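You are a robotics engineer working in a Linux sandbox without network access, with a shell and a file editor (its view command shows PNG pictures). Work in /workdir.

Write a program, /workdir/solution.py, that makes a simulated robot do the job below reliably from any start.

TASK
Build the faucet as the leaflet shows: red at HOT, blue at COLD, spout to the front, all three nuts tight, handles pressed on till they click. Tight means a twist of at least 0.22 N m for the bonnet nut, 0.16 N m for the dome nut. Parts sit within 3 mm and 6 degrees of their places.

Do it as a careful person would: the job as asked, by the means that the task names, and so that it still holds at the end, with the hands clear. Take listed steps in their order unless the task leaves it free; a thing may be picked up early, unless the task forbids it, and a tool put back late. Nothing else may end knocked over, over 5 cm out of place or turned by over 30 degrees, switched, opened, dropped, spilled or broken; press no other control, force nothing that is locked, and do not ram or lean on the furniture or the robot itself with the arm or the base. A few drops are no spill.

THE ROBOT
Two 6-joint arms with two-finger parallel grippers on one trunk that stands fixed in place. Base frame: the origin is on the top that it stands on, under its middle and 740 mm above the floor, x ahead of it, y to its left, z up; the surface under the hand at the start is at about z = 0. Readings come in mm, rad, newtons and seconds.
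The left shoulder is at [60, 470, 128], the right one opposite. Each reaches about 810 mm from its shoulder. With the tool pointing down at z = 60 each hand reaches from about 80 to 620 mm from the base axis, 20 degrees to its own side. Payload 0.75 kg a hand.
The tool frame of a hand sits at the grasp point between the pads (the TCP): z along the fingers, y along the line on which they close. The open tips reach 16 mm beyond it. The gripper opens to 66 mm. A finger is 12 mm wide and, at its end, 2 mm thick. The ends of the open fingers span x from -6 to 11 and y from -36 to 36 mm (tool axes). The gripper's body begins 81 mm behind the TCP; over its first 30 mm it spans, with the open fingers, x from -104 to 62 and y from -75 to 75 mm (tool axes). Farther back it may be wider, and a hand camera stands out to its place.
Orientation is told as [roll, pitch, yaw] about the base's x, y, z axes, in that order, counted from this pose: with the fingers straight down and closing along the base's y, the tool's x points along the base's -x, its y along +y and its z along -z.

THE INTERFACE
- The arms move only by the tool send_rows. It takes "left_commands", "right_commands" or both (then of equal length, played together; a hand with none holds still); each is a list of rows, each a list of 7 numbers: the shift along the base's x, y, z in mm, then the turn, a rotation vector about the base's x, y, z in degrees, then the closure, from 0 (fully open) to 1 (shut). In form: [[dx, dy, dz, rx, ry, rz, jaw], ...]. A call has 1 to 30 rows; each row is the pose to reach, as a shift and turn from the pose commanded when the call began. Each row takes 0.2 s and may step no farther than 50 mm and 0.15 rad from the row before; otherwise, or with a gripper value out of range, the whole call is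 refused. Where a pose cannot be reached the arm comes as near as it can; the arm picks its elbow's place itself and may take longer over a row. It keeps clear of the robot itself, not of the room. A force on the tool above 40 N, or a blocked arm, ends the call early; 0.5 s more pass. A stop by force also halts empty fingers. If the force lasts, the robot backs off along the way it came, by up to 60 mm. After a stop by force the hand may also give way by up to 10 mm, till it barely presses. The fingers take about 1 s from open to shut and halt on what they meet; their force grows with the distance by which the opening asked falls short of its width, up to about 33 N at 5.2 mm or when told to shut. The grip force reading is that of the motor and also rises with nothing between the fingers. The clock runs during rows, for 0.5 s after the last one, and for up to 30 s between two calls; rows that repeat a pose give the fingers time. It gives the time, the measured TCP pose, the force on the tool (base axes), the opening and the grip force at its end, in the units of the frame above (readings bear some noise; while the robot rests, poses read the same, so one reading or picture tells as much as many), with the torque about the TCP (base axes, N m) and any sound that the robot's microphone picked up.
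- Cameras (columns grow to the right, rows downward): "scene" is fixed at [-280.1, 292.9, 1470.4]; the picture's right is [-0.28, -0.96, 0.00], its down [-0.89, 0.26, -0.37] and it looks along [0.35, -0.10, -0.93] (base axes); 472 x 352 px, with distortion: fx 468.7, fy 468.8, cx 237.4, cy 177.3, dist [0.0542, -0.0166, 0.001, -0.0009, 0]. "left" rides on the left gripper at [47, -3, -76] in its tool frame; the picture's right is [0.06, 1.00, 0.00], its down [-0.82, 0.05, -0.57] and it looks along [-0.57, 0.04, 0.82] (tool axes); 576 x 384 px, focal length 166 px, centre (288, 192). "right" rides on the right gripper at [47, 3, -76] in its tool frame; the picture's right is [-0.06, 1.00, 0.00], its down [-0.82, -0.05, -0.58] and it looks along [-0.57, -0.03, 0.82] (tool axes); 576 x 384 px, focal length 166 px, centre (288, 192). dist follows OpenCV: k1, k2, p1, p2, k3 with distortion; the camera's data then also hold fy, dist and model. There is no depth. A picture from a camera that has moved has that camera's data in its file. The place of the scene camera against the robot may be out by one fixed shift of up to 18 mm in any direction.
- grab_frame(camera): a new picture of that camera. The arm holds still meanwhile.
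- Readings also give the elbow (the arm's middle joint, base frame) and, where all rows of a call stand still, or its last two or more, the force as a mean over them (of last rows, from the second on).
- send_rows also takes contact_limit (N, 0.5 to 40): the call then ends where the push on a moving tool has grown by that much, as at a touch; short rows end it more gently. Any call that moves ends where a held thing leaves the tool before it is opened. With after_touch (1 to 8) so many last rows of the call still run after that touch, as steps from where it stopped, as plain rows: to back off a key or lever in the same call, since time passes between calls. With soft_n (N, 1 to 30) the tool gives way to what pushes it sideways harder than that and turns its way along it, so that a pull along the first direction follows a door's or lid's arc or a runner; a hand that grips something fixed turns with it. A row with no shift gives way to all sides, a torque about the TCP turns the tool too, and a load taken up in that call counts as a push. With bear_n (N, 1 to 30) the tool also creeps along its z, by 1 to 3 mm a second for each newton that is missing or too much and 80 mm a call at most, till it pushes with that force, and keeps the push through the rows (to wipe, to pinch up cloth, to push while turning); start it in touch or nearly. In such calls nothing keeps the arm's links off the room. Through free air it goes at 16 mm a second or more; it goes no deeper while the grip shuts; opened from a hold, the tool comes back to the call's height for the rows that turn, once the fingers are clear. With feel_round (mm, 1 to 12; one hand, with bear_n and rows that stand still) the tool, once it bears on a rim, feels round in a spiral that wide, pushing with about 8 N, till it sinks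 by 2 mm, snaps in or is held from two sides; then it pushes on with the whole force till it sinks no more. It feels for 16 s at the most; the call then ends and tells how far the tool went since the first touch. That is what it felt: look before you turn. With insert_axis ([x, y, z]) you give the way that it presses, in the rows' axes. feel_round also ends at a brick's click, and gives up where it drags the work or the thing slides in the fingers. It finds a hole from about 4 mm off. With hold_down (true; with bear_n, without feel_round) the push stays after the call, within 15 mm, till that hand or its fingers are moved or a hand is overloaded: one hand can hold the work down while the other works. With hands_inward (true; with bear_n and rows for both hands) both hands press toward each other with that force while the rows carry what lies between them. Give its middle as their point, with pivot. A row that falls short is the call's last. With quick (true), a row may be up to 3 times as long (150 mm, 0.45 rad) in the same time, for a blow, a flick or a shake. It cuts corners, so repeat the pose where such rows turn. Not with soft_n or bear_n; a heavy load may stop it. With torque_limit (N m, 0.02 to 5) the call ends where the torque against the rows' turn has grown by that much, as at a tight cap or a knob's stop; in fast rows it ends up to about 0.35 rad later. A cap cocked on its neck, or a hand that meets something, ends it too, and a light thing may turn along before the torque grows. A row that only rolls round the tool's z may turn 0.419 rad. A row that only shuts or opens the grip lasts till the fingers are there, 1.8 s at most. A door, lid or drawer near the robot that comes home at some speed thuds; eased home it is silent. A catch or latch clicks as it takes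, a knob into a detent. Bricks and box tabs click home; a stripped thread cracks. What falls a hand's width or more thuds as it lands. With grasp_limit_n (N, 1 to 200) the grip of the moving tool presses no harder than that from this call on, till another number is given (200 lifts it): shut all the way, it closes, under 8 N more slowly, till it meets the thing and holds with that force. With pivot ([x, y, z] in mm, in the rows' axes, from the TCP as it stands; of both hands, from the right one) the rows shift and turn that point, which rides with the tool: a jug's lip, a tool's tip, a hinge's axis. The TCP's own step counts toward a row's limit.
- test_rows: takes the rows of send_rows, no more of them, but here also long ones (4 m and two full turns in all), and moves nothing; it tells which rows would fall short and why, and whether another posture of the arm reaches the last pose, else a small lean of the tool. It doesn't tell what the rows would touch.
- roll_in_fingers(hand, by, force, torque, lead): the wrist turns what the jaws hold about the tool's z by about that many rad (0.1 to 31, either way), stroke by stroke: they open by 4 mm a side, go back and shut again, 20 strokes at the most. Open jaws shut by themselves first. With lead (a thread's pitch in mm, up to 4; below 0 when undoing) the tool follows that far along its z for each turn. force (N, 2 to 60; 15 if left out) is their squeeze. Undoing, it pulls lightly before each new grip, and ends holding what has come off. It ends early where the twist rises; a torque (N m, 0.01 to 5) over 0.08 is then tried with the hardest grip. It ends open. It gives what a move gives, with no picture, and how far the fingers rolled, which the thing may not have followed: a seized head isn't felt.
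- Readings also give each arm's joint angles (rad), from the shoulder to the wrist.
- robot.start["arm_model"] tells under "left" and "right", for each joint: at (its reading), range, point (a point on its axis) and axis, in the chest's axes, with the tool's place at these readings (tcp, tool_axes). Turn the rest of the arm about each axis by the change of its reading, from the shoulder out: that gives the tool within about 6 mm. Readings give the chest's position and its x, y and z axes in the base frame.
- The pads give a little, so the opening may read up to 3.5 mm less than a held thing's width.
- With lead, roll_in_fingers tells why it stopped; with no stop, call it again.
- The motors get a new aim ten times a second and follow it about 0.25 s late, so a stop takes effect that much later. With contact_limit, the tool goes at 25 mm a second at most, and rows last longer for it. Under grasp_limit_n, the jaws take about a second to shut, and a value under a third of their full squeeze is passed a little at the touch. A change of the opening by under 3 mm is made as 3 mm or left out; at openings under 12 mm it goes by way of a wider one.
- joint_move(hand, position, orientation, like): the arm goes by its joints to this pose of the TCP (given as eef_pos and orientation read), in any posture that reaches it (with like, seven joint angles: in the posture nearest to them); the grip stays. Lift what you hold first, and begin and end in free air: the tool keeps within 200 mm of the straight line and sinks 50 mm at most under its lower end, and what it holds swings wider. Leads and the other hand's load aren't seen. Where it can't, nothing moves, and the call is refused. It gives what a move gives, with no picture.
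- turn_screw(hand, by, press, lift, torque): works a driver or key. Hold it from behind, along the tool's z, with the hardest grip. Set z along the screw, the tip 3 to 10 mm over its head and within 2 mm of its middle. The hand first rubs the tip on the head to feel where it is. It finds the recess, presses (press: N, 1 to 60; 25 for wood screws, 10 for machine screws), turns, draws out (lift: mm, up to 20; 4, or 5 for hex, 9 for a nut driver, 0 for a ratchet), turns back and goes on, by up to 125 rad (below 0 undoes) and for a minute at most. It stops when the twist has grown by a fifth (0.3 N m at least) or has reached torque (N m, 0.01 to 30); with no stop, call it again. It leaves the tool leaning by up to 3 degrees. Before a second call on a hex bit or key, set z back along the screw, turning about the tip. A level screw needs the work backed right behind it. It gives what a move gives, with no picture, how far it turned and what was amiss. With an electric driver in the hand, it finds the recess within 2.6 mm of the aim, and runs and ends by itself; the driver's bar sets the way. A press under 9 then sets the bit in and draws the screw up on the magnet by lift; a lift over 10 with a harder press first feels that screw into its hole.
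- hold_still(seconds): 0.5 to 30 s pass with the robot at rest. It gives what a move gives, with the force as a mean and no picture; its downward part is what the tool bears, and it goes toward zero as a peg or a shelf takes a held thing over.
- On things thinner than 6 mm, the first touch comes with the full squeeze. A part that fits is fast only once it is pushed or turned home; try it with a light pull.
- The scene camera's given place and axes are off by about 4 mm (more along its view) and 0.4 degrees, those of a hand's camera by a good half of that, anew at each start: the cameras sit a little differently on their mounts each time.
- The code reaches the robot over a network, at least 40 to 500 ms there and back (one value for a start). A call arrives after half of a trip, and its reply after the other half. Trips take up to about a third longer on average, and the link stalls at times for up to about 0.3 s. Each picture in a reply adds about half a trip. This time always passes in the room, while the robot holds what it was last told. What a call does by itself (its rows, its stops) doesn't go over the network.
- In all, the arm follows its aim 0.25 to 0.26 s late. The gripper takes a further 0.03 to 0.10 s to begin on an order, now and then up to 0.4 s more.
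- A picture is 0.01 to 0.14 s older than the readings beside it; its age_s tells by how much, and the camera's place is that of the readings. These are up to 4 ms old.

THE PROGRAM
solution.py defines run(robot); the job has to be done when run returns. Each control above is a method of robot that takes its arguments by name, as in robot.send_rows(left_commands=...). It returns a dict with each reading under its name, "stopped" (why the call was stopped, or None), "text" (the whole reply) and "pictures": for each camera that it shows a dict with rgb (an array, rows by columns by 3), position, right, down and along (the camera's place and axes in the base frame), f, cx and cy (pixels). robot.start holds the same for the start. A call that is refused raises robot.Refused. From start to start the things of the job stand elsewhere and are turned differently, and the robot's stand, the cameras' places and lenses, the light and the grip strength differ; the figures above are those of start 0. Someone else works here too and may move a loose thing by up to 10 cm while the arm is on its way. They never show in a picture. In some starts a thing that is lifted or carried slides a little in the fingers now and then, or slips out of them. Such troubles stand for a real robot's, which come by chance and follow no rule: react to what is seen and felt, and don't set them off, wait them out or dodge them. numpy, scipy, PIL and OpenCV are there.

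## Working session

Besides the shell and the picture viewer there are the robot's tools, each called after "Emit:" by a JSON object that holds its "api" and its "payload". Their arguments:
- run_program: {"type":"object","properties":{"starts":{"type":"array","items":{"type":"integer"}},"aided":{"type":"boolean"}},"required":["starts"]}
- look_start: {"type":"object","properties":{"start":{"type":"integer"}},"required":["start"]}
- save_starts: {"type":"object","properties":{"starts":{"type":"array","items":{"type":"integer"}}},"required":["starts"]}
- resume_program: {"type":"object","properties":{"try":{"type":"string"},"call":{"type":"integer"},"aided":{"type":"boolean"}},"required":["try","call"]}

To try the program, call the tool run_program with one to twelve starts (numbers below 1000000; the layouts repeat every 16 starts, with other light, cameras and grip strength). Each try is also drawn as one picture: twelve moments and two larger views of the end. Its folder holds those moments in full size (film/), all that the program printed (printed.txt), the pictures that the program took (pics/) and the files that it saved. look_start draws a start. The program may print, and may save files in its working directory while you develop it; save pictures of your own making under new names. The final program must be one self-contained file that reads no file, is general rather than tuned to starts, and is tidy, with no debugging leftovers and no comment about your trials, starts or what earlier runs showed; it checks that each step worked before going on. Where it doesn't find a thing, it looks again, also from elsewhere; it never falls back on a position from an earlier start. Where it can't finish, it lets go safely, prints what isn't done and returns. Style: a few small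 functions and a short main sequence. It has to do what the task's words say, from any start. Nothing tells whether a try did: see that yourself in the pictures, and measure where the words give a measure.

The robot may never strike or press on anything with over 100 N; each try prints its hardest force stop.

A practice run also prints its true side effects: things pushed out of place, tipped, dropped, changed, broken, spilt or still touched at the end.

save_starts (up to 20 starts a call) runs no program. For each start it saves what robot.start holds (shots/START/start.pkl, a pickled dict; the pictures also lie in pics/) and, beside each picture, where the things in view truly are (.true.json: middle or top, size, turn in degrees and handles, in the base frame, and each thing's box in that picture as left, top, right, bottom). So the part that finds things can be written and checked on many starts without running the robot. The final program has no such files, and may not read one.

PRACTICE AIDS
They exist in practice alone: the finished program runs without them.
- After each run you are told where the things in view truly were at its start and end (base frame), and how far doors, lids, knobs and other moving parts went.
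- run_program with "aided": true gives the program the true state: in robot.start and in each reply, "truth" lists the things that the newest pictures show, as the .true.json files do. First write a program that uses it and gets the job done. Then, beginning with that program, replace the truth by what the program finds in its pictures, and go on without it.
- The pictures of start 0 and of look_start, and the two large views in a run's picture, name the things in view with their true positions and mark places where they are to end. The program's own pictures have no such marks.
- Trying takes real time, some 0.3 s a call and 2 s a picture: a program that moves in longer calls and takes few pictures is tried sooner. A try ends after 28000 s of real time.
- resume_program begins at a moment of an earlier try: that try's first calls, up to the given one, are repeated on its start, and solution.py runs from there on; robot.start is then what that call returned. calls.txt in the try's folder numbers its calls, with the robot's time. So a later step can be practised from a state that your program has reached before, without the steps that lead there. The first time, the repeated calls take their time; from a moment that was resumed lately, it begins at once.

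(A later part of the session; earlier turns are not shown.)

```bash
cd /workdir && cat build.sh && wc -l src/*.py && ls
```

```text
#!/bin/bash
# ./build.sh [extra files]: lib.py = sources, solution.py = sources + extras
cd /workdir; cat src/*.py > lib.py; cat lib.py "$@" > solution.py
  126 src/a_geometry.py
  157 src/b_arm.py
   88 src/c0_view.py
  138 src/c1_shapes.py
   62 src/c2_models.py
  111 src/c4_fit.py
  152 src/c5_find.py
  104 src/c6_calib.py
  146 src/c7_world.py
   32 src/d_tour.py
  244 src/e_plan.py
  116 src/f_watch.py
  275 src/g_hands.py
  110 src/h_job.py
 1861 total
ba.py
ba9.pkl
bak
build.sh
cal
det.py
dev.py
e1.py
exp.py
fit9.pkl
fitk.py
fr.py
kin.py
lib.py
log.pkl
m1.py
mkworld.py
mock.py
off.py
pics
plantest.py
pr.sh
py
rec.py
runs
sfm.py
sfm5.pkl
sfm5.txt
sfm9.pkl
shots
solution.py
src
start0
sub.py
tools.py
v
```

```bash
cd /workdir && cat src/g_hands.py src/h_job.py
```

```text
# ------------------------------------------------------- picking and placing

def reach_for(world, part, take):
    """Brings the open hand down round a part, looking on the way. Returns the part as seen."""
    arm, grasp, rest = take.arm, np.linalg.inv(part.pose) @ take.tool, world.without(part)
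    arm.closure = 1 - take.opening / OPEN
    travel(world, arm, backed(take.tool, 50))
    world.loose.remove(part)
    world.last_seen[part.name] = part.middle
    for back in (22, 7):
        view = arm.look()
        part = see_loose(rest, part, [view])
        trace("loose", view, part)  #dev
        if not is_sure(part):
            must(arm.slide(backed(arm.goal, 25)))
            raise Trouble("it is no longer where it was")
        must(arm.slide(backed(part.pose @ grasp, back), step=10))
    arm.settle(1.2, 3)
    must(arm.slide(part.pose @ grasp, step=3))
    if arm.lag < -2.5:
        arm.settle(1, 1)
    return part


def holds(arm, name):
    return abs(arm.gap - kind_of(name).held_gap) < 4.5


def check_hold(arm, name):
    if not holds(arm, name):
        raise Trouble("the fingers do not hold it")


def pick_up(world, arm, part):
    """Grips and lifts a part. Returns it in the tool's frame."""
    must(arm.set_gap(0))
    trace("shut", arm)  #dev
    check_hold(arm, part.name)
    held = np.linalg.inv(arm.pose) @ part.pose
    held = part.moved(shifted(held, [0, -apply(held, kind_of(part.name).pinch)[1], 0]))
    must(arm.slide(shifted(arm.goal, 50 * UP), step=8))
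    check_hold(arm, part.name)
    return see_held(world, arm.look(), held)


def tool_for(held, move, lift=0.0):
    """The tool pose, near the planned one, that brings a held part to a height over its goal."""
    goal, planned, turns = move.goal, move.put.tool[:3, :3], kind_of(held.name).turns
    axes = swivel(planned @ held.axis, goal.axis) @ planned
    if turns < 24:
        spin = heading(goal.pose[:3, :3].T @ axes @ held.pose[:3, 0])
        axes = turn(-wrap(spin, 2 * np.pi / turns) * goal.axis) @ axes
    return frame(goal.at + lift * UP - axes @ held.at, axes)


def let_go(arm, opening):
    """Eases off, opens the fingers and draws them back."""
    arm.follow([arm.joints], firm=False)
    arm.set_gap(opening)
    must(arm.slide(backed(arm.goal, 50), step=12))


def set_down(world, move, held):
    """Puts a held part on the table."""
    arm = move.put.arm
    travel(world, arm, tool_for(held, move, 40), held)
    held = see_held(world, arm.look(), held)
    must(arm.slide(tool_for(held, move, 9), step=12))
    arm.settle(2, 2)
    for lift in (4, 1, -2):
        must(arm.slide(tool_for(held, move, lift), step=1.5))
        if arm.pose[2, 3] < tool_for(held, move, 0.5)[2, 3]:
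            break
    trace("set down", arm)  #dev
    world.loose.append(held.moved(shifted(move.goal.pose, (apply(arm.pose, held.at) - move.goal.at) * [1, 1, 0])))
    let_go(arm, move.put.opening)


def check_carry(world, move, held):
    """Looks how the part sits in the fingers and where the base is. Returns the part and its offset from its goal."""
    view, place = move.put.arm.look(), np.linalg.inv(world.base.pose) @ move.goal.pose
    check_hold(move.put.arm, held.name)
    watch_base(world, view, held.moved(view.tool @ held.pose))
    held, move.goal.pose = see_held(world, view, held), world.base.pose @ place
    trace("offset", apply(view.tool, held.at) - move.goal.at)  #dev
    return held, apply(view.tool, held.at) - move.goal.at


def line_up(world, move, held):
    """Brings a held part from above its place to rest just over the close fit, by sight."""
    arm, kind = move.put.arm, kind_of(held.name)
    held, _ = check_carry(world, move, held)
    if kind.clear > kind.entry:
        must(arm.slide(tool_for(held, move, kind.clear + 6 - kind.home)))
        arm.settle(2, 2)
    for _ in range(3):
        must(arm.slide(tool_for(held, move, kind.entry + 4 - kind.home), step=6))
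        arm.settle(0.7, 4)
        held, offset = check_carry(world, move, held)
        if np.hypot(*offset[:2]) < 1:
            break
    return held


def rock(arm):
    """Circles the tool, wider and wider, until what it holds sinks in. Returns whether it did."""
    centre = arm.goal
    for radius in (1.5, 2.5, 3.5):
        must(arm.follow([inverse(arm.side, shifted(centre, radius * out)) for out in (*circle(8), np.zeros(3))]))
        trace("rock", arm)  #dev
        if arm.lag < 2.5:
            return True
    return False


def lower(world, move, held):
    """Lowers a held part over its place for as long as it goes and the hand has room."""
    arm, kind = move.put.arm, kind_of(held.name)
    lifts = [*np.arange(kind.entry - kind.home, max(kind.entry - kind.home - 10, 0), -3.0)]
    lowest = kind.caught - kind.home - 8 if held.name == "spout" else 0
    for lift in (*lifts, *np.linspace(lifts[-1], lowest, int((lifts[-1] - lowest) / 6) + 2)[1:]):
        pose = tool_for(held, move, lift)
        if kind.home + lift < kind.caught - 4 and room_around(world, arm.side, [inverse(arm.side, pose)], arm.gap).min() < -1:
            break
        must(arm.slide(pose, step=2))
        trace("lower", arm)  #dev
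        if arm.lag > 3.5 and (kind.home + lift + arm.lag < kind.caught + 0.5 or not rock(arm)):
            break


def put_on(world, move, held):
    """Puts a held part on the base, and lets go once it is caught there."""
    arm, kind = move.put.arm, kind_of(held.name)
    travel(world, arm, tool_for(held, move, kind.clear + 16 - kind.home), held)
    for _ in range(4):
        held = line_up(world, move, held)
        lower(world, move, held)
        held, offset = check_carry(world, move, held)
        if kind.home + offset[2] < kind.caught + 1.5 and np.hypot(*offset[:2]) < (8 if held.name == "spout" else 3):
            world.mounted.append(move.goal)
            return let_go(arm, move.put.opening)
        must(arm.slide(shifted(arm.goal, (kind.clear + 14 - kind.home - offset[2] + arm.lag) * UP), step=5))
    raise Trouble("it does not go on")


def carry(world, part, move, final):
    """Picks a part up and puts it at the move's goal. After a mishap the hand is left empty."""
    arm, held = move.take.arm, None
    part = reach_for(world, part, move.take)
    try:
        held = pick_up(world, arm, part)
        (put_on if final else set_down)(world, move, held)
    except Trouble:
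        world.last_seen[part.name] = arm.pose[:3, 3]
        if held and holds(arm, part.name) and arm.closure == 1:
            arm.slide(shifted(arm.goal, 30 * UP), step=6)
            set_down(world, Move(move.take, part, move.take), see_held(world, arm.look(), held))
        else:
            if final and np.hypot(*(arm.pose - move.put.tool)[:2, 3]) < 30:
                world.mounted.append(move.goal)
            let_go(arm, max(move.take.opening, arm.gap + 8))
        raise


def bring(world, goal):
    """Makes one move of a part toward its goal on the base, finding the part first if need be."""
    while sum(thing.name == goal.name for thing in world.things) < COUNTS[goal.name]:
        search(world, goal.name)
    part = max((part for part in world.loose if part.name == goal.name), key=lambda part: part.at[1])
    move = plan_move(world, part, goal)
    trace("move", goal.name, move)  #dev
    carry(world, part, move, move.goal is goal)


# ------------------------------------------- screwing, pressing and shifting

PITCH = 1.5


def free_rolls(world, arm, pose, gap):
    """The widest range through which the hand can roll at an upright tool pose."""
    q, rolls = inverse(arm.side, pose), np.linspace(-2.85, 2.85, 39)
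    free = room_around(world, arm.side, [np.r_[q[:5], roll] for roll in rolls], gap).min(1) > 0
    free &= within_limits(np.r_[q[:5], 0]) and q[2] > STRETCHED
    runs = [[roll for roll, _ in run] for ok, run in itertools.groupby(zip(rolls, free), key=lambda pair: pair[1]) if ok]
    widest = max(runs, key=len, default=[0.0])
    return widest[0], widest[-1]


def wind_up(arm, torque):
    """Turns on in small steps for as long as the twist builds up. Returns whether it reached the torque."""
    for count in range(12):
        arm.roll(min(arm.planned[5] + 0.018, 3.03), firm=False, rest=2)
        trace("wind", arm)  #dev
        if arm.twist > torque or (count >= 2 and arm.twist < 0.13):
            break
    return arm.twist > torque


def stroke(arm, brisk, end, torque):
    """Turns what the fingers hold, slowly from one wrist angle on, up to another. Returns whether it got tight."""
    for angle, step in ((min(brisk, end), 0.13), (end, 0.05)):
        while arm.planned[5] < angle - 0.01:
            if (arm.roll(angle, step, firm=False, torque_limit=0.15) or arm.twist > 0.15) and wind_up(arm, torque):
                return True
    return False


def tighten(world, nut, lift):
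    """Screws a nut down from a height over its place, stroke by stroke. Returns whether it took its torque."""
    kind, turned, needed = kind_of(nut.name), 0.0, lift / PITCH * 2 * np.pi
    opening = kind.width + 12

    def grip_pose():
        return frame(nut.at + (TIP + 3.5 + max((needed - turned) * PITCH / (2 * np.pi) - 2, 1)) * UP, DOWN)

    arm = max(world.arms, key=lambda arm: np.ptp(free_rolls(world, arm, grip_pose(), opening)))
    start, end = free_rolls(world, arm, grip_pose(), opening)
    if end - start < 0.5:
        raise Trouble("there is no room to turn it")
    arm.closure = 1 - opening / OPEN
    travel(world, arm, backed(forward(arm.side, np.r_[inverse(arm.side, grip_pose())[:5], start]), 40))
    tight = False
    while not tight and turned < needed + 15:
        must(arm.roll(start))
        watch_base(world, arm.look())
        must(arm.slide(forward(arm.side, np.r_[inverse(arm.side, grip_pose())[:5], start]), step=8))
        arm.settle(1.1, 3)
        must(arm.set_gap(0))
        trace("stroke grip", arm)  #dev
        if not holds(arm, nut.name):
            break
        tight = stroke(arm, start + needed - turned - 5, end, kind.torque)
        turned += arm.joints[5] - start
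        trace("stroke", arm, turned)  #dev
        arm.follow([arm.joints], firm=False)
        arm.set_gap(opening)
    let_go(arm, opening)
    return tight


def press(world, part, lift, depth):
    """Presses a part down with the fingertips until it clicks or the arm lags by the depth. Returns whether it clicked."""
    top, gap = kind_of(part.name).top
    tools = [tool @ frame((-2.5, 0, 0)) for tool in upright_tools(part.at + (top + TIP) * UP)]
    arm, (high, near, home) = easiest(world.without(part), [[backed(tool, by) for by in (lift + 25, lift + 6, 4)] for tool in tools], gap)
    arm.closure = 1 - gap / OPEN
    travel(world, arm, high)
    must(arm.slide(near))
    arm.settle(1, 3)
    clicked = stop = False
    while not (clicked or stop) and arm.lag < depth and arm.pose[2, 3] > home[2, 3] - 12:
        stop = arm.slide(shifted(arm.goal, -3 * UP), step=1.5)
        trace("press", arm)  #dev
        clicked = any(sound in arm.reply["text"] for sound in ("click", "snap"))
    must(arm.slide(high, step=8))
    return clicked


def drag(world, tools, opening, change):
    """Grips a thing by the easiest of some tool poses and moves it over its support. Returns how far the hand came."""
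    arm, (tool, high, _) = easiest(world, [[tool, backed(tool, 60), backed(change @ tool, 60)] for tool in tools], opening)
    arm.closure = 1 - opening / OPEN
    travel(world, arm, high)
    must(arm.slide(tool, step=10))
    arm.settle(1.2, 3)
    must(arm.set_gap(0))
    start = arm.pose
    arm.slide(change @ start, step=2)
    trace("drag", arm)  #dev
    shift = (arm.pose - start)[:3, 3] * [1, 1, 0]
    let_go(arm, opening)
    return shift


# ------------------------------------------------------------------ the job

def survey(arms):
    """Looks over the table with both hands, calibrates them on what they see, and finds the things."""
    arms[1].swing(inverse("right", PARKED["right"]))
    views = tour(arms[0]) + tour(arms[1])
    matches = shared_rays(views)
    calibrate(arms, views, matches)
    large = [thing.moved(shifted(thing.pose, -thing.at[2] * UP)) for thing in (find_base(views), find_board(views))]
    world = World(arms, views, *calibrate(arms, views, matches, large, ((0.003, 4), (0.002, 2), (0.002, 1))))
    for name in LOOKS:
        add_parts(world, name, views, COUNTS[name])
    trace("survey", world)  #dev
    return world


def place_of(world, name, x):
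    """A part as it is to sit on the base, facing the front."""
    return Thing(name, world.base.pose @ frame((x, 0, kind_of(name).home), turn_z(-np.pi / 2)))


def make_room(world):
    """Slides the base a little by its post if the spout would otherwise touch something."""
    for _ in range(2):
        spout, rest = place_of(world, "spout", 0), world.without(world.base, *world.mounted)
        pipe, block = apply(spout.pose, spout.shape.points[::5]), apply(world.base.pose, world.base.shape.solids[0].outline(8)[0])
        if rest.depth(pipe).min() > 6:
            return
        shift = max((far * out for far in (10, 18, 26, 34) for out in circle(24)), key=lambda shift: min(
            rest.depth(pipe + shift).min(), 18) + min(rest.depth(block - 12 * UP + shift).min(), 6) - 0.1 * np.linalg.norm(shift))
        tools = upright_tools(apply(world.base.pose, (0, 0, 72 + TIP)))
        moved = drag(world, [tool for tool in tools if abs(tool[:3, 1] @ unit(shift)) > 0.8], 50, frame(shift))
        world.place_base(world.base.moved(shifted(world.base.pose, moved)))
        for _ in range(2):
            watch_base(world, look_from(world, world.base.at + 60 * UP, 40, 130))


def face_front(world):
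    """Swivels the spout to the front if it has been turned aside."""
    spout = next(part for part in world.mounted if part.name == "spout")
    for _ in range(4):
        seen = inspect(world, spout)
        aside = heading(spout.pose[:3, :3].T @ seen.pose[:3, 0])
        if abs(aside) < np.radians(2.5):
            return
        tools = [seen.pose @ frame((110, 0, 50 + TIP - 6), turn_z(flip) @ DOWN) for flip in (0, np.pi)]
        drag(world.without(spout), tools, 44, spout.pose @ frame(axes=turn_z(-aside)) @ np.linalg.inv(spout.pose))
    raise Trouble("the spout does not face the front")


def seat(world, part):
    """Screws or presses a part home and sees that it is."""
    kind = kind_of(part.name)
    fast = not kind.torque and kind.turns == 24
    for _ in range(4):
        seen = inspect(world, part)
        lift = seen.at[2] - part.at[2]
        if not is_sure(seen):
            world.mounted.remove(part)
            world.last_seen[part.name] = part.at
            raise Trouble("it is not on its place")
        if fast and lift < 2.8:
            return
        if kind.torque:
            fast = tighten(world, part, lift)
        elif "handle" in part.name:
            fast = press(world, part, lift, 30) or fast
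        else:
            fast = press(world, part, lift, 7) or True
    raise Trouble("it does not go home")


def install(world, name, x):
    """Does one step of the leaflet, and tries again after a mishap."""
    part, mishaps = None, 0
    while mishaps < 7:
        try:
            for _ in range(4):
                if part not in world.mounted:
                    part = place_of(world, name, x)
                    bring(world, part)
            if part not in world.mounted:
                raise Trouble("it cannot be brought to the base")
            return seat(world, part)
        except Trouble as trouble:
            print(f"Mishap with the {name}: {trouble}")
            mishaps += 1
    raise Lost(f"the {name} could not be fitted")


STEPS = [("hot cartridge", -SEAT_SPACING), ("cold cartridge", SEAT_SPACING), ("bonnet nut", -SEAT_SPACING), ("bonnet nut", SEAT_SPACING),
         ("bell cover", -SEAT_SPACING), ("bell cover", SEAT_SPACING), ("bearing ring", 0), ("spout", 0), ("dome nut", 0),
         ("hot handle", -SEAT_SPACING), ("cold handle", SEAT_SPACING)]
COUNTS = Counter(name for name, _ in STEPS)


def run(robot):
    arms = [Arm(robot, "left"), Arm(robot, "right")]
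    world = survey(arms)
    try:
        for name, x in STEPS:
            if name == "bearing ring":
                make_room(world)
            install(world, name, x)
        face_front(world)
        print("The faucet is built.")
    except (Trouble, Lost) as trouble:
        print(f"Not done: {trouble}")
    for arm in arms:
        park(world, arm)
```

```bash
cd /workdir && cat src/f_watch.py src/b_arm.py rec.py
```

```text
# -------------------------------------------------------- moving and looking

def must(stop):
    if stop:
        raise Trouble(stop)


def park(world, arm):
    if np.abs(arm.goal - PARKED[arm.side]).max() > 0.5:
        must(arm.follow(plan_path(world, arm, PARKED[arm.side])))


def travel(world, arm, pose, held=None):
    """Takes one hand to a pose, with the other one out of its way."""
    for other in world.arms:
        if other is not arm:
            park(world, other)
    must(arm.follow(plan_path(world, arm, pose, held)))


def is_sure(part):
    return np.prod(part.score) > kind_of(part.name).least_score


def look_from(world, point, back, height, earlier=()):
    """Takes a view of a point from a free place above it and to one side, away from earlier views."""
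    poses = [tool @ frame(axes=turn_y(pitch)) @ frame((back, 0, -height)) for tool in upright_tools(point) for pitch in (0, -0.35)]
    eyes = [apply(pose, world.arms[0].mount[:3, 3]) for pose in poses]
    hidden = np.array([world.depth(np.linspace(eye, point, 12)[:-4]).min() < 3 for eye in eyes])
    known = np.array([sum(max(1 - np.linalg.norm(eye - view.eye) / 150, 0) for view in earlier) for eye in eyes])
    arm, (pose,) = easiest(world, [[pose] for pose in poses], OPEN, hidden + 2 * known)
    arm.closure = 0.0
    travel(world, arm, pose)
    return arm.look()


def add_parts(world, name, views, count=1, **where):
    """Enters so many parts of a name as the views show for sure. Returns them."""
    found = []
    for part in world.candidates(name, views, **where):
        if len(found) < count and is_sure(part) and all(np.linalg.norm(part.middle - other.middle) > 25 for other in found):
            found.append(part)
    world.loose += found
    return found


def search(world, name):
    """Looks for a part: round where it was last known, then all over the table."""
    views, near = [], world.last_seen.get(name)
    for _ in range(0 if near is None else 3):
        views.append(look_from(world, near * [1, 1, 0], 20, 170, views))
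        if len(views) > 1 and add_parts(world, name, views, near=near, reach=170):
            return
    for arm in world.arms:
        arm.closure = 0.0
        for stop in TOURS[arm.side]:
            travel(world, arm, hand_pose(*stop))
            views.append(arm.look())
        if add_parts(world, name, views):
            return
    raise Lost(f"the {name} is nowhere to be seen")


def see_loose(world, part, views):
    """The part as fitted to near views of it."""
    others, upright = world.things, abs(part.axis[2]) > 0.99
    spin = not upright or kind_of(part.name).turns < 24
    guess = likeliest(part.name, spread_out(part.pose, 4, 2, (-3, 0, 3) if spin else (0,)), views, 400)
    lean = 0 if upright else 0.06
    fits = [fit(start, views, [3, 3, 1, lean, lean, 0.06 * spin], others) for start in (part, guess)]
    return best_rated(fits, views, others)


def best_rated(things, views, others):
    for thing in things:
        thing.score = rate(thing, views, others)
    return max(things, key=lambda thing: thing.score[0] ** 2 * thing.score[1])


def see_held(world, view, held):
    """The held part, in the tool's frame, as a view shows it. It counts as tilted between the pads only if that is plain."""
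    pinch, roll = frame((0, 0, TIP - 5)), 0.08 if held.name == "spout" else 0.003

    def best_fit(starts, lean):
        poses = [view.tool @ pinch @ frame((x, 0, z), turn_y(angle)) @ np.linalg.inv(pinch) @ held.pose for x, z, angle in starts]
        spread = [1.5, 0.2, 1.5, roll, lean, 0.02]
        return best_rated([fit(held.moved(pose), [view], spread, world.things, view.tool @ pinch) for pose in poses], [view], world.things)

    straight = best_fit([(0, 0, 0), (0, 4, 0)], 0.03 if held.name == "spout" else 0.004)
    tilted = best_fit(itertools.product((0,), (0, 4), (-0.3, -0.1, 0.1, 0.3)), 0.06)
    best = tilted if tilted.score[0] > straight.score[0] + 0.035 else straight
    trace("held", view, best)  #dev
    return best.moved(np.linalg.inv(view.tool) @ best.pose)


def watch_base(world, view, *others):
    """Refits the base to a view."""
    others = [*world.without(world.base).things, *others]
    base = fit(world.base, [view], [3, 3, 1.5, 0, 0, 0.02], others, reaches=(5, 3, 2, 1.2, 0.8))
    base.score = rate(base, [view], others)
    trace("base", view, base)  #dev
    world.place_base(base)


def inspect(world, part):
    """Looks from the side at a part's place on the base. Returns the part as seen there."""
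    kind, others = kind_of(part.name), world.without(part).things
    view = look_from(world, part.at + 15 * UP, 50, 75)
    watch_base(world, view)
    starts = [shifted(part.pose, lift * UP) for lift in np.arange(0, kind.entry - kind.home + 4, 4)]
    spread = [0.7, 0.7, 2, 0.02, 0.02, 0.1 * (kind.turns < 24)]
    seen = best_rated([fit(part.moved(start), [view], spread, others, frame(start[:3, 3])) for start in starts], [view], others)
    trace("inspect", view, seen)  #dev
    return seen


# --------------------------------------------------------------------- arm

OPEN = 66.0
SAG = np.array([0.0, 11.0, 1.0, 0.0, 10.0, 0.0]) * 1e-3
FRICTION = np.array([2.5, 11.0, 5.0, 2.5, 2.8, 3.0]) * 1e-3
DEADBAND = np.array([1.2, 2.5, 2.0, 3.0, 3.0, 5.0]) * 1e-3


class Arm:
    """One arm, moved in true poses: it allows for its joints' zero errors, sag and friction."""

    def __init__(self, robot, side):
        self.robot, self.side, self.reply = robot, side, robot.start
        self.errors = np.zeros(12)
        self.mount = np.linalg.inv(self.read_pose()) @ camera_frame(robot.start["pictures"][side])
        self.sag, self.friction = SAG.copy(), FRICTION.copy()
        self.closure, self.table_tint = 0.0, None
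        self.resume_from_here()
        self.order = inverse(side, frame(self.reading("eef_pos"), DOWN))

    def reading(self, name):
        return self.reply[f"{self.side}_{name}"]

    def read_pose(self):
        return hand_pose(self.reading("eef_pos"), *np.degrees(self.reading("orientation")))

    def true_mount(self):
        return frame(self.errors[6:9]) @ self.mount @ frame(axes=turn(self.errors[9:]))

    @property
    def gap(self):
        return self.reading("finger_gap")

    @property
    def joints(self):
        return self.measured + self.errors[:6]

    @property
    def pose(self):
        return forward(self.side, self.joints)

    @property
    def planned(self):
        return self.aim + self.errors[:6]

    @property
    def goal(self):
        return forward(self.side, self.planned)

    @property
    def lag(self):
        """How far the tool stands above where it was sent."""
        return self.pose[2, 3] - self.goal[2, 3]

    @property
    def twist(self):
        return abs(self.reading("ft_torque")[2])

    def look(self):
        view = View(self, self.robot.grab_frame(camera=self.side)["pictures"][self.side])
        self.measured = view.joints
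        self.robot.seen(view)  #dev
        return view

    def resume_from_here(self):
        self.measured = self.aim = self.order = inverse(self.side, self.read_pose())
        self.way = np.zeros(6)

    def send(self, orders, **options):
        """Plays joint orders as rows. Returns why the robot stopped, or None."""
        start = forward(self.side, self.order)
        poses = [forward(self.side, order) for order in orders]
        rows = [[*(pose[:3, 3] - start[:3, 3]), *np.degrees(turn_vector(pose[:3, :3] @ start[:3, :3].T)), self.closure]
                for pose in poses]
        self.reply = self.robot.send_rows(**{f"{self.side}_commands": rows}, **options)
        self.order, self.measured = orders[-1], inverse(self.side, self.read_pose())
        if self.reply["stopped"]:
            self.resume_from_here()
        return self.reply["stopped"]

    def follow(self, path, rest=1, firm=True, **options):
        """Runs through true joint vectors. A firm arm leads each moving joint by its friction."""
        orders, reached = [self.order], self.measured
        for q in path:
            self.aim = q - self.errors[:6]
            moving = (np.abs(self.aim - reached) > DEADBAND) | (not firm)
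            self.way = np.where(moving, np.sign(self.aim - reached) * firm, self.way)
            reached = np.where(moving, self.aim, reached)
            order = np.where(moving, self.aim - self.sag + self.way * self.friction, orders[-1])
            count = int(rows_between(forward(self.side, orders[-1]), forward(self.side, order)) / 1.35) + 1
            orders += list(np.linspace(orders[-1], order, count + 1)[1:])
        orders = orders[1:] + orders[-1:] * rest
        while orders:
            start, count = forward(self.side, self.order), 1
            while count < min(30, len(orders)) and angle_between(forward(self.side, orders[count]), start) < 2.9:
                count += 1
            stop = self.send(orders[:count], **options)
            if stop:
                return stop
            orders = orders[count:]
        return None

    def swing(self, q, **options):
        """Goes to a posture by turning all joints evenly."""
        return self.follow(joint_path(self.side, self.planned, q), **options)

    def slide(self, pose, step=25.0, **options):
        """Goes to a pose along a straight line."""
        return self.follow(straight_path(self.side, self.goal, pose, step), **options)

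    def roll(self, angle, step=0.13, **options):
        """Turns the last joint alone."""
        start = self.planned
        rolls = np.linspace(start[5], angle, int(abs(angle - start[5]) / step) + 2)[1:]
        return self.follow([np.r_[start[:5], roll] for roll in rolls], **options)

    def learn(self):
        """Takes the joints' present lag, in free air, as a lesson on their sag and friction."""
        surprise = (self.measured - self.order - self.sag + self.way * self.friction) * np.abs(self.way)
        self.sag = self.sag + 0.4 * surprise
        self.friction = np.clip(self.friction - 0.12 * surprise * self.way, 0.5 * FRICTION, 2 * FRICTION)

    def settle(self, tolerance=0.9, rounds=5):
        """Nudges the joints until the tool rests where it was sent."""
        for _ in range(rounds):
            self.learn()
            miss = self.goal[:3, 3] - self.pose[:3, 3]
            if np.linalg.norm(miss * [1, 1, 0.4]) < tolerance:
                break
            self.follow([self.planned])

    def set_gap(self, gap):
        self.closure = float(np.clip(1 - gap / OPEN, 0, 1))
        return self.send([self.order] * 2)


def angle_between(a, b):
    return np.linalg.norm(turn_vector(a[:3, :3] @ b[:3, :3].T))


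def rows_between(a, b):
    return max(np.linalg.norm(a[:3, 3] - b[:3, 3]) / 35, angle_between(a, b) / 0.105)


def joint_path(side, start, end):
    """Postures from start to end, close enough together to be rows."""
    poses = [forward(side, q) for q in np.linspace(start, end, 9)]
    return list(np.linspace(start, end, int(8 * max(map(rows_between, poses, poses[1:]))) + 2)[1:])


def straight_path(side, start, end, step):
    shift, spin = end[:3, 3] - start[:3, 3], turn_vector(end[:3, :3] @ start[:3, :3].T)
    count = int(max(np.linalg.norm(shift) / step, np.linalg.norm(spin) / 0.1)) + 1
    return [inverse(side, frame(start[:3, 3] + t * shift, turn(t * spin) @ start[:3, :3]))
            for t in np.arange(1, count + 1) / count]




import pickle as _pk, time as _time, traceback as _tb
np.set_printoptions(precision=1,suppress=True,linewidth=200)
_REC=None
class Recorder:
    def __init__(s, robot):
        s.robot=robot; s.start=robot.start; s.Refused=robot.Refused; s.log=[]; s.notes=[]
    def __getattr__(s, name):
        def call(**kw):
            r=getattr(s.robot,name)(**kw); s.log.append((name,kw,r))
            if name=='send_rows':
                x=[l for l in r['text'].split('\n') if not l.startswith(('left','right','chest','t:'))]
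                if x: print(f'#{len(s.log)}  !!',*x)
            return r
        return call
    def seen(s,view): view.call=len(s.log); view.truth=s.log[-1][2].get('truth',[])
    def note(s,*a): s.notes.append((len(s.log),)+a)
    def dump(s): _pk.dump(dict(start=s.start,log=s.log,notes=s.notes),open('log.pkl','wb'))
def _true(view,th):
    n={'base':'faucet base','spout':'swivel spout'}.get(th.name,th.name)
    T=[t for t in view.truth if t['name']==n]
    if not T: return ''
    t=min(T,key=lambda t:np.linalg.norm(t['centre']-th.middle))
    return f" true-seen {t['centre']-th.middle} foot {t['foot_top_z'][0]:.0f} tilt {t['tilt']:.0f} yaw {t['yaw']:.0f}"
def trace(tag,*a):
    r=_REC; h=f'#{len(r.log)} {tag}:'
    if isinstance(a[0],View):
        v,th=a; r.note('fit',tag,v.call,th.name,th.pose.copy(),th.score)
        x=f" hand {apply(np.linalg.inv(v.tool),th.at)}" if tag=='held' else ''
        print(h,th.name,th.at,f'tilt {np.degrees(tilt(th.axis)):.0f} yaw {np.degrees(heading(th.pose[:3,0])):.1f} score %.2f/%.2f'%tuple(th.score)+x+_true(v,th))
    elif isinstance(a[0],Arm):
        m=a[0]; p,c=m.pose,m.goal
        print(h,p[:3,3],'miss',p[:3,3]-c[:3,3],'F',np.array(m.reading('contact_force')),'Tz %.2f q6 %.2f gap'%(m.reading('ft_torque')[2],m.joints[5]),m.gap,*(np.round(x,2) for x in a[1:]))
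    elif tag=='move':
        m=a[1]; print('\n'+h,a[0],m.take.arm.side,'cost %.1f'%m.cost,'at',m.take.tool[:3,3],'to',m.goal.at,'tilts %.0f %.0f'%tuple(np.degrees(tilt(-g.tool[:3,2])) for g in (m.take,m.put)),'cpu %.0f'%_time.process_time())
    elif tag=='survey':
        w=a[0]
        for m in w.arms: r.note('errors',m.side,m.errors.copy(),m.mount.copy())
        r.note('things',[(t.name,t.pose.copy()) for t in w.things])
        print(h,'base',w.base.at,[(t.name,round(float(np.prod(t.score)),2)) for t in w.loose])
    else: print(h,*a)
_run=run
def run(robot):
    global _REC
    _REC=Recorder(robot)
    try: _run(_REC)
    except Exception: print(_tb.format_exc())
    finally: _REC.dump()
```

```bash
cd /workdir && ./build.sh rec.py && cp -r src bak/src4 && python3 -c "import ast;ast.parse(open('solution.py').read())"
```

```text
(no output)
```

Emit:
{"api": "run_program", "payload": {"starts": [32,34,36,38,39,41,46,47,33,40,42,44], "aided": true}}

```text
start 32: the simulator could not run this start; take another

start 34: the simulator could not run this start; take another

start 36: the simulator could not run this start; take another

start 38: the simulator could not run this start; take another

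start 39: the simulator could not run this start; take another

start 41: the simulator could not run this start; take another

start 46: the simulator could not run this start; take another

start 47: the simulator could not run this start; take another

start 33: the program did not end by itself; ended at 72 s after 40 calls; force stops 0; side effects: none; picture: runs/018_start33/film.png
truly, at the start (base frame, mm): faucet base middle [352.0, 167.0, 63.0], turned -91.0 degrees; hot cartridge middle [255.0, 241.0, 24.0], turned 83.0 degrees; bell cover middle [242.0, 2.0, 14.0], turned 92.0 degrees; cold cartridge middle [444.0, 239.0, 24.0], turned -21.0 degrees; bell cover middle [140.0, 77.0, 14.0], turned 10.0 degrees; bearing ring middle [257.0, 459.0, 22.0], turned -105.0 degrees; swivel spout middle [373.0, 505.0, 57.0], turned -105.0 degrees; bonnet nut middle [148.0, -31.0, 8.0], turned -44.0 degrees; hot handle middle [483.0, -163.0, 13.0], turned -54.0 degrees; bonnet nut middle [221.0, -146.0, 8.0], turned -113.0 degrees; cold handle middle [328.0, -91.0, 13.0], turned -2.0 degrees; dome nut middle [478.0, -29.0, 11.0], turned -105.0 degrees; small-parts cup middle [389.0, -380.0, 50.0], turned -92.0 degrees; mesh lid middle [409.0, -473.0, 13.0], turned -87.0 degrees; slotted lid middle [409.0, -563.0, 13.0], turned -88.0 degrees; cutlery cup middle [249.0, -380.0, 50.0], turned -88.0 degrees
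truly, at the end (base frame, mm): faucet base middle [352.0, 167.0, 63.0], turned -91.0 degrees; hot cartridge middle [255.0, 241.0, 24.0], turned 83.0 degrees; bell cover middle [242.0, 2.0, 14.0], turned 92.0 degrees; cold cartridge middle [444.0, 239.0, 24.0], turned -21.0 degrees; bell cover middle [140.0, 77.0, 14.0], turned 10.0 degrees; bearing ring middle [257.0, 459.0, 22.0], turned -105.0 degrees; swivel spout middle [373.0, 505.0, 57.0], turned -105.0 degrees; bonnet nut middle [148.0, -31.0, 8.0], turned -44.0 degrees; hot handle middle [483.0, -163.0, 13.0], turned -54.0 degrees; bonnet nut middle [221.0, -146.0, 8.0], turned -113.0 degrees; cold handle middle [328.0, -91.0, 13.0], turned -2.0 degrees; dome nut middle [478.0, -29.0, 11.0], turned -105.0 degrees; small-parts cup middle [389.0, -380.0, 50.0], turned -92.0 degrees; cutlery cup middle [249.0, -380.0, 50.0], turned -88.0 degrees; faucet parts board middle [353.0, 469.0, 25.0], turned -105.0 degrees; mesh lid middle [409.0, -473.0, 13.0], turned -87.0 degrees

start 40: the simulator could not run this start; take another

start 42: the simulator could not run this start; take another

start 44: the simulator could not run this start; take another
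```

```bash
cd /workdir && ls runs | tail -5 && ls -la runs/018_start33 && cat runs/018_start33/printed.txt | tail; tail -5 runs/018_start33/calls.txt; free -m; df -h . | tail -1; dmesg 2>/dev/null | tail -5; cat /sys/fs/cgroup/memory.events 2>/dev/null; cat /sys/fs/cgroup/memory.max /sys/fs/cgroup/memory.peak 2>/dev/null; ps aux --sort=-rss | head
```

```text
018_start41
018_start42
018_start44
018_start46
018_start47
total 1712
drwxr-xr-x  4 agent agent    4096 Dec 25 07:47 .
drwxr-xr-x 45 agent agent    4096 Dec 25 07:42 ..
-rw-r--r--  1 agent agent     802 Jan  1  1970 calls.txt
drwxr-xr-x  2 agent agent    4096 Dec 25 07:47 film
-rw-r--r--  1 agent agent 1642085 Jan  1  1970 film.png
drwxr-xr-x  2 agent agent    4096 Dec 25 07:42 pics
-rw-r--r--  1 agent agent       0 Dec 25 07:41 printed.txt
-rw-r--r--  1 agent agent   87636 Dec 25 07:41 solution.py
36 66.1 s send_rows
37 66.2 s grab_frame
38 69.6 s send_rows
39 69.7 s grab_frame
40 72.2 s send_rows
               total        used        free      shared  buff/cache   available
Mem:            3984         320        3718          13         139        3664
Swap:              0           0           0
/dev/vda        252G  3.1G   79G   4% /
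USER       PID %CPU %MEM    VSZ   RSS TTY      STAT START   TIME COMMAND
root         1  0.4  0.3  70956 14400 ?        S<Ll 04:23   0:52 /process_api --firecracker-init --addr 0.0.0.0:2024 --max-ws-buffer-size 32768 --block-local-connections --log-vsock-port 5002 --control-vsock-port 5001 --listen-vsock-port 2024 --tcp-readiness-only --auth-required
agent     2707  0.0  0.1   7112  4208 ?        R    07:54   0:00 ps aux --sort=-rss
agent      444  0.0  0.0   6048  3244 ?        Ss   04:23   0:00 bash /dev/fd/3
agent     2690  0.0  0.0   6048  3236 ?        S    07:54   0:00 bash /dev/fd/3
agent     2708  0.0  0.0   7696  3180 ?        S    07:54   0:00 head
agent     2691  0.0  0.0   5760  2784 ?        S    07:54   0:00 bash /dev/fd/3
root         2  0.0  0.0      0     0 ?        S    04:23   0:00 [kthreadd]
```

```bash
cd /workdir && for d in runs/018_*; do echo $d $(ls $d/pics | wc -l) $(ls -la --time-style=full-iso $d/pics | tail -1 | cut -c30-); done; cat off.py py; grep -a "cpu" runs/017_start5/printed.txt; ls -la runs/017_start5/log.pkl
```

```text
runs/018_start32 42 09 1970-01-01 00:00:00.000000000 +0000 049_right.png
runs/018_start33 42 44 1970-01-01 00:00:00.000000000 +0000 049_right.png
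runs/018_start34 42 62 1970-01-01 00:00:00.000000000 +0000 049_right.png
runs/018_start36 42 16 1970-01-01 00:00:00.000000000 +0000 049_right.png
runs/018_start38 42 96 1970-01-01 00:00:00.000000000 +0000 049_right.png
runs/018_start39 42 57 1970-01-01 00:00:00.000000000 +0000 049_right.png
runs/018_start40 42 06 1970-01-01 00:00:00.000000000 +0000 049_right.png
runs/018_start41 42 51 1970-01-01 00:00:00.000000000 +0000 049_right.png
runs/018_start42 42 54 1970-01-01 00:00:00.000000000 +0000 049_right.png
runs/018_start44 42 07 1970-01-01 00:00:00.000000000 +0000 049_right.png
runs/018_start46 42 06 1970-01-01 00:00:00.000000000 +0000 049_right.png
runs/018_start47 42 86 1970-01-01 00:00:00.000000000 +0000 049_right.png
"""offline helpers: rebuild Views from a run's log"""
from lib import *
from tools import *
np.set_printoptions(precision=1,suppress=True,linewidth=200)
class FakeRobot:
    def __init__(s,start): s.start=start
def replay(run):
    D=pickle.load(open(f'/workdir/runs/{run}/log.pkl','rb'))
    rb=FakeRobot(D['start']); arms={s:Arm(rb,s) for s in('left','right')}
    for n in D['notes']:
        if n[1]=='errors':
            arms[n[2]].errors=n[3]
            if len(n)>4: arms[n[2]].mount=n[4]
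    tags={n[0]-1:n[3] for n in D['notes'] if n[1]=='view'}
    views=[]
    for i,(name,kw,r) in enumerate(D['log']):
        if name=='grab_frame':
            if kw['camera']=='scene': continue
            a=arms[kw['camera']]; v=View(a,r['pictures'][a.side]); v.tag=tags.get(i,''); v.call=i+1; v.truth=r.get('truth'); views.append(v)
        elif name!='test_rows':
            for a in arms.values(): a.reply=r
    for a in arms.values():
        vs=[v for v in views if v.arm is a][:len(TOURS[a.side])]
        if vs: a.table_tint=table_tint(vs)
    return D,arms,views
def crop(v,P,half,size=400,img=None):
    """undistorted virtual-camera crop centred on point P, upright; half = half width in mm"""
    P=np.array(P,float); z=unit(P-v.eye); x=unit(np.cross(z,UP)) if abs(z[2])<0.97 else unit(np.cross(z,-v.camera[:3,1])); y=np.cross(z,x)
    g=np.linspace(-half,half,size); G=P+g[None,:,None]*x+g[:,None,None]*y
    px=v.project(G).astype(np.float32)
    im=cv2.remap(v.rgb if img is None else img,px[...,0],px[...,1],cv2.INTER_CUBIC)
    def to(Q):
        d=np.asarray(Q,float)-v.eye; d=d*((P-v.eye)@z/(d@z))[...,None]+v.eye-P
        return (np.stack([d@x,d@y],-1)+half)/(2*half)*(size-1)
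    return im,to
def overlay(v,shape,pose,P,half,size=450,col=(0,255,0)):
    im,to=crop(v,P,half,size); im=im.copy()
    eye=apply(np.linalg.inv(pose),v.eye); p,d=shape.edges(eye,1.5)
    st=np.geomspace(1.2,120,22); vis=(shape.distance(p[:,None]+unit(eye-p)[:,None]*st[:,None]).min(1)>-0.25)&(shape.distance(p)>-.4)
    for x,y in to(apply(pose,p[vis])): cv2.circle(im,(int(round(x)),int(round(y))),0,col,-1); cv2.circle(im,(int(round(x))+1,int(round(y))),0,col,-1)
    return im
TOURLOG={int(p.split('start')[1])%16:p.split('/')[-1] for p in glob.glob('/workdir/runs/00[89]_start*')}
def true_pose(t):
    n={'faucet base':'base','swivel spout':'spout'}.get(t['name'],t['name'])
    if n not in SHAPES: return None
    c=t['centre']; z=t['foot_top_z'][0]; a=turn_z(np.radians(t['yaw']))
    if n=='spout':
        a=turn_z(np.radians(t['yaw']-90)); return Thing(n,frame(np.array([c[0],c[1],z])-a@[91,0,0],a))
    return Thing(n,frame([c[0],c[1],z],a))
COLS=np.array([(255,0,0),(0,0,255),(255,210,0),(170,170,170),(0,170,0),(70,30,0)],np.float32)
def paintim(p): return np.clip(p@COLS,0,255).astype(np.uint8)
def tourviews(s):
    D,arms,views=replay(TOURLOG[s])
    for a,(e,m) in zip((arms['left'],arms['right']),pickle.load(open(f'/workdir/cal/cal{s}.pkl','rb'))): a.errors=e; a.mount=m
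    for v in views: v.locate()
    return arms,views
#!/bin/bash
cd /workdir; OMP_NUM_THREADS=1 OPENBLAS_NUM_THREADS=1 PYTHONPATH=/workdir:$PYTHONPATH exec python "$@"
#40 move: hot cartridge left cost 3.8 at [184.  266.9  38. ] to [356.9 255.3  60. ] tilts 0 0 cpu 29
#69 move: cold cartridge left cost 3.8 at [244.2 156.1  38. ] to [355.1  51.7  60.7] tilts 0 0 cpu 33
#109 move: bonnet nut left cost 4.8 at [159.6 -29.2  21.1] to [357.1 255.5  66.6] tilts 0 0 cpu 36
#216 move: bonnet nut left cost 6.9 at [258.6 -76.7  21. ] to [355.3  52.6  67.6] tilts 0 0 cpu 41
#359 move: bell cover left cost 4.3 at [172.7 156.6  25. ] to [351.4 256.4  60.8] tilts 0 0 cpu 46
#402 move: bell cover left cost 4.3 at [245.1  30.5  25.1] to [347.9  52.6  60.1] tilts 0 0 cpu 50
#436 move: bearing ring left cost 4.6 at [259.9 405.8  34.1] to [349.2 155.   66.9] tilts 0 0 cpu 53
#502 move: spout left cost 4.0 at [364.  500.   45.7] to [349.5 155.5  70.2] tilts 0 0 cpu 57
#646 move: dome nut right cost 9.2 at [538.9 -80.3  20.7] to [160. -40.  -0.] tilts 15 15 cpu 75
#663 move: dome nut left cost 5.1 at [160.  -40.   20.5] to [349.7 155.8 113.2] tilts 0 0 cpu 77
#807 move: hot handle right cost 6.0 at [ 445.8 -180.5   23.2] to [160. -40.  -0.] tilts 0 0 cpu 83
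#828 move: hot handle left cost 5.6 at [160. -40.  23.] to [349.8 257.4  95.8] tilts 0 0 cpu 84
#905 move: cold handle right cost 8.6 at [336.5 -91.9  22.7] to [346.8  54.2  95.1] tilts 15 15 cpu 89
-rw-r--r-- 1 agent agent 103512831 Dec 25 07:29 runs/017_start5/log.pkl
```

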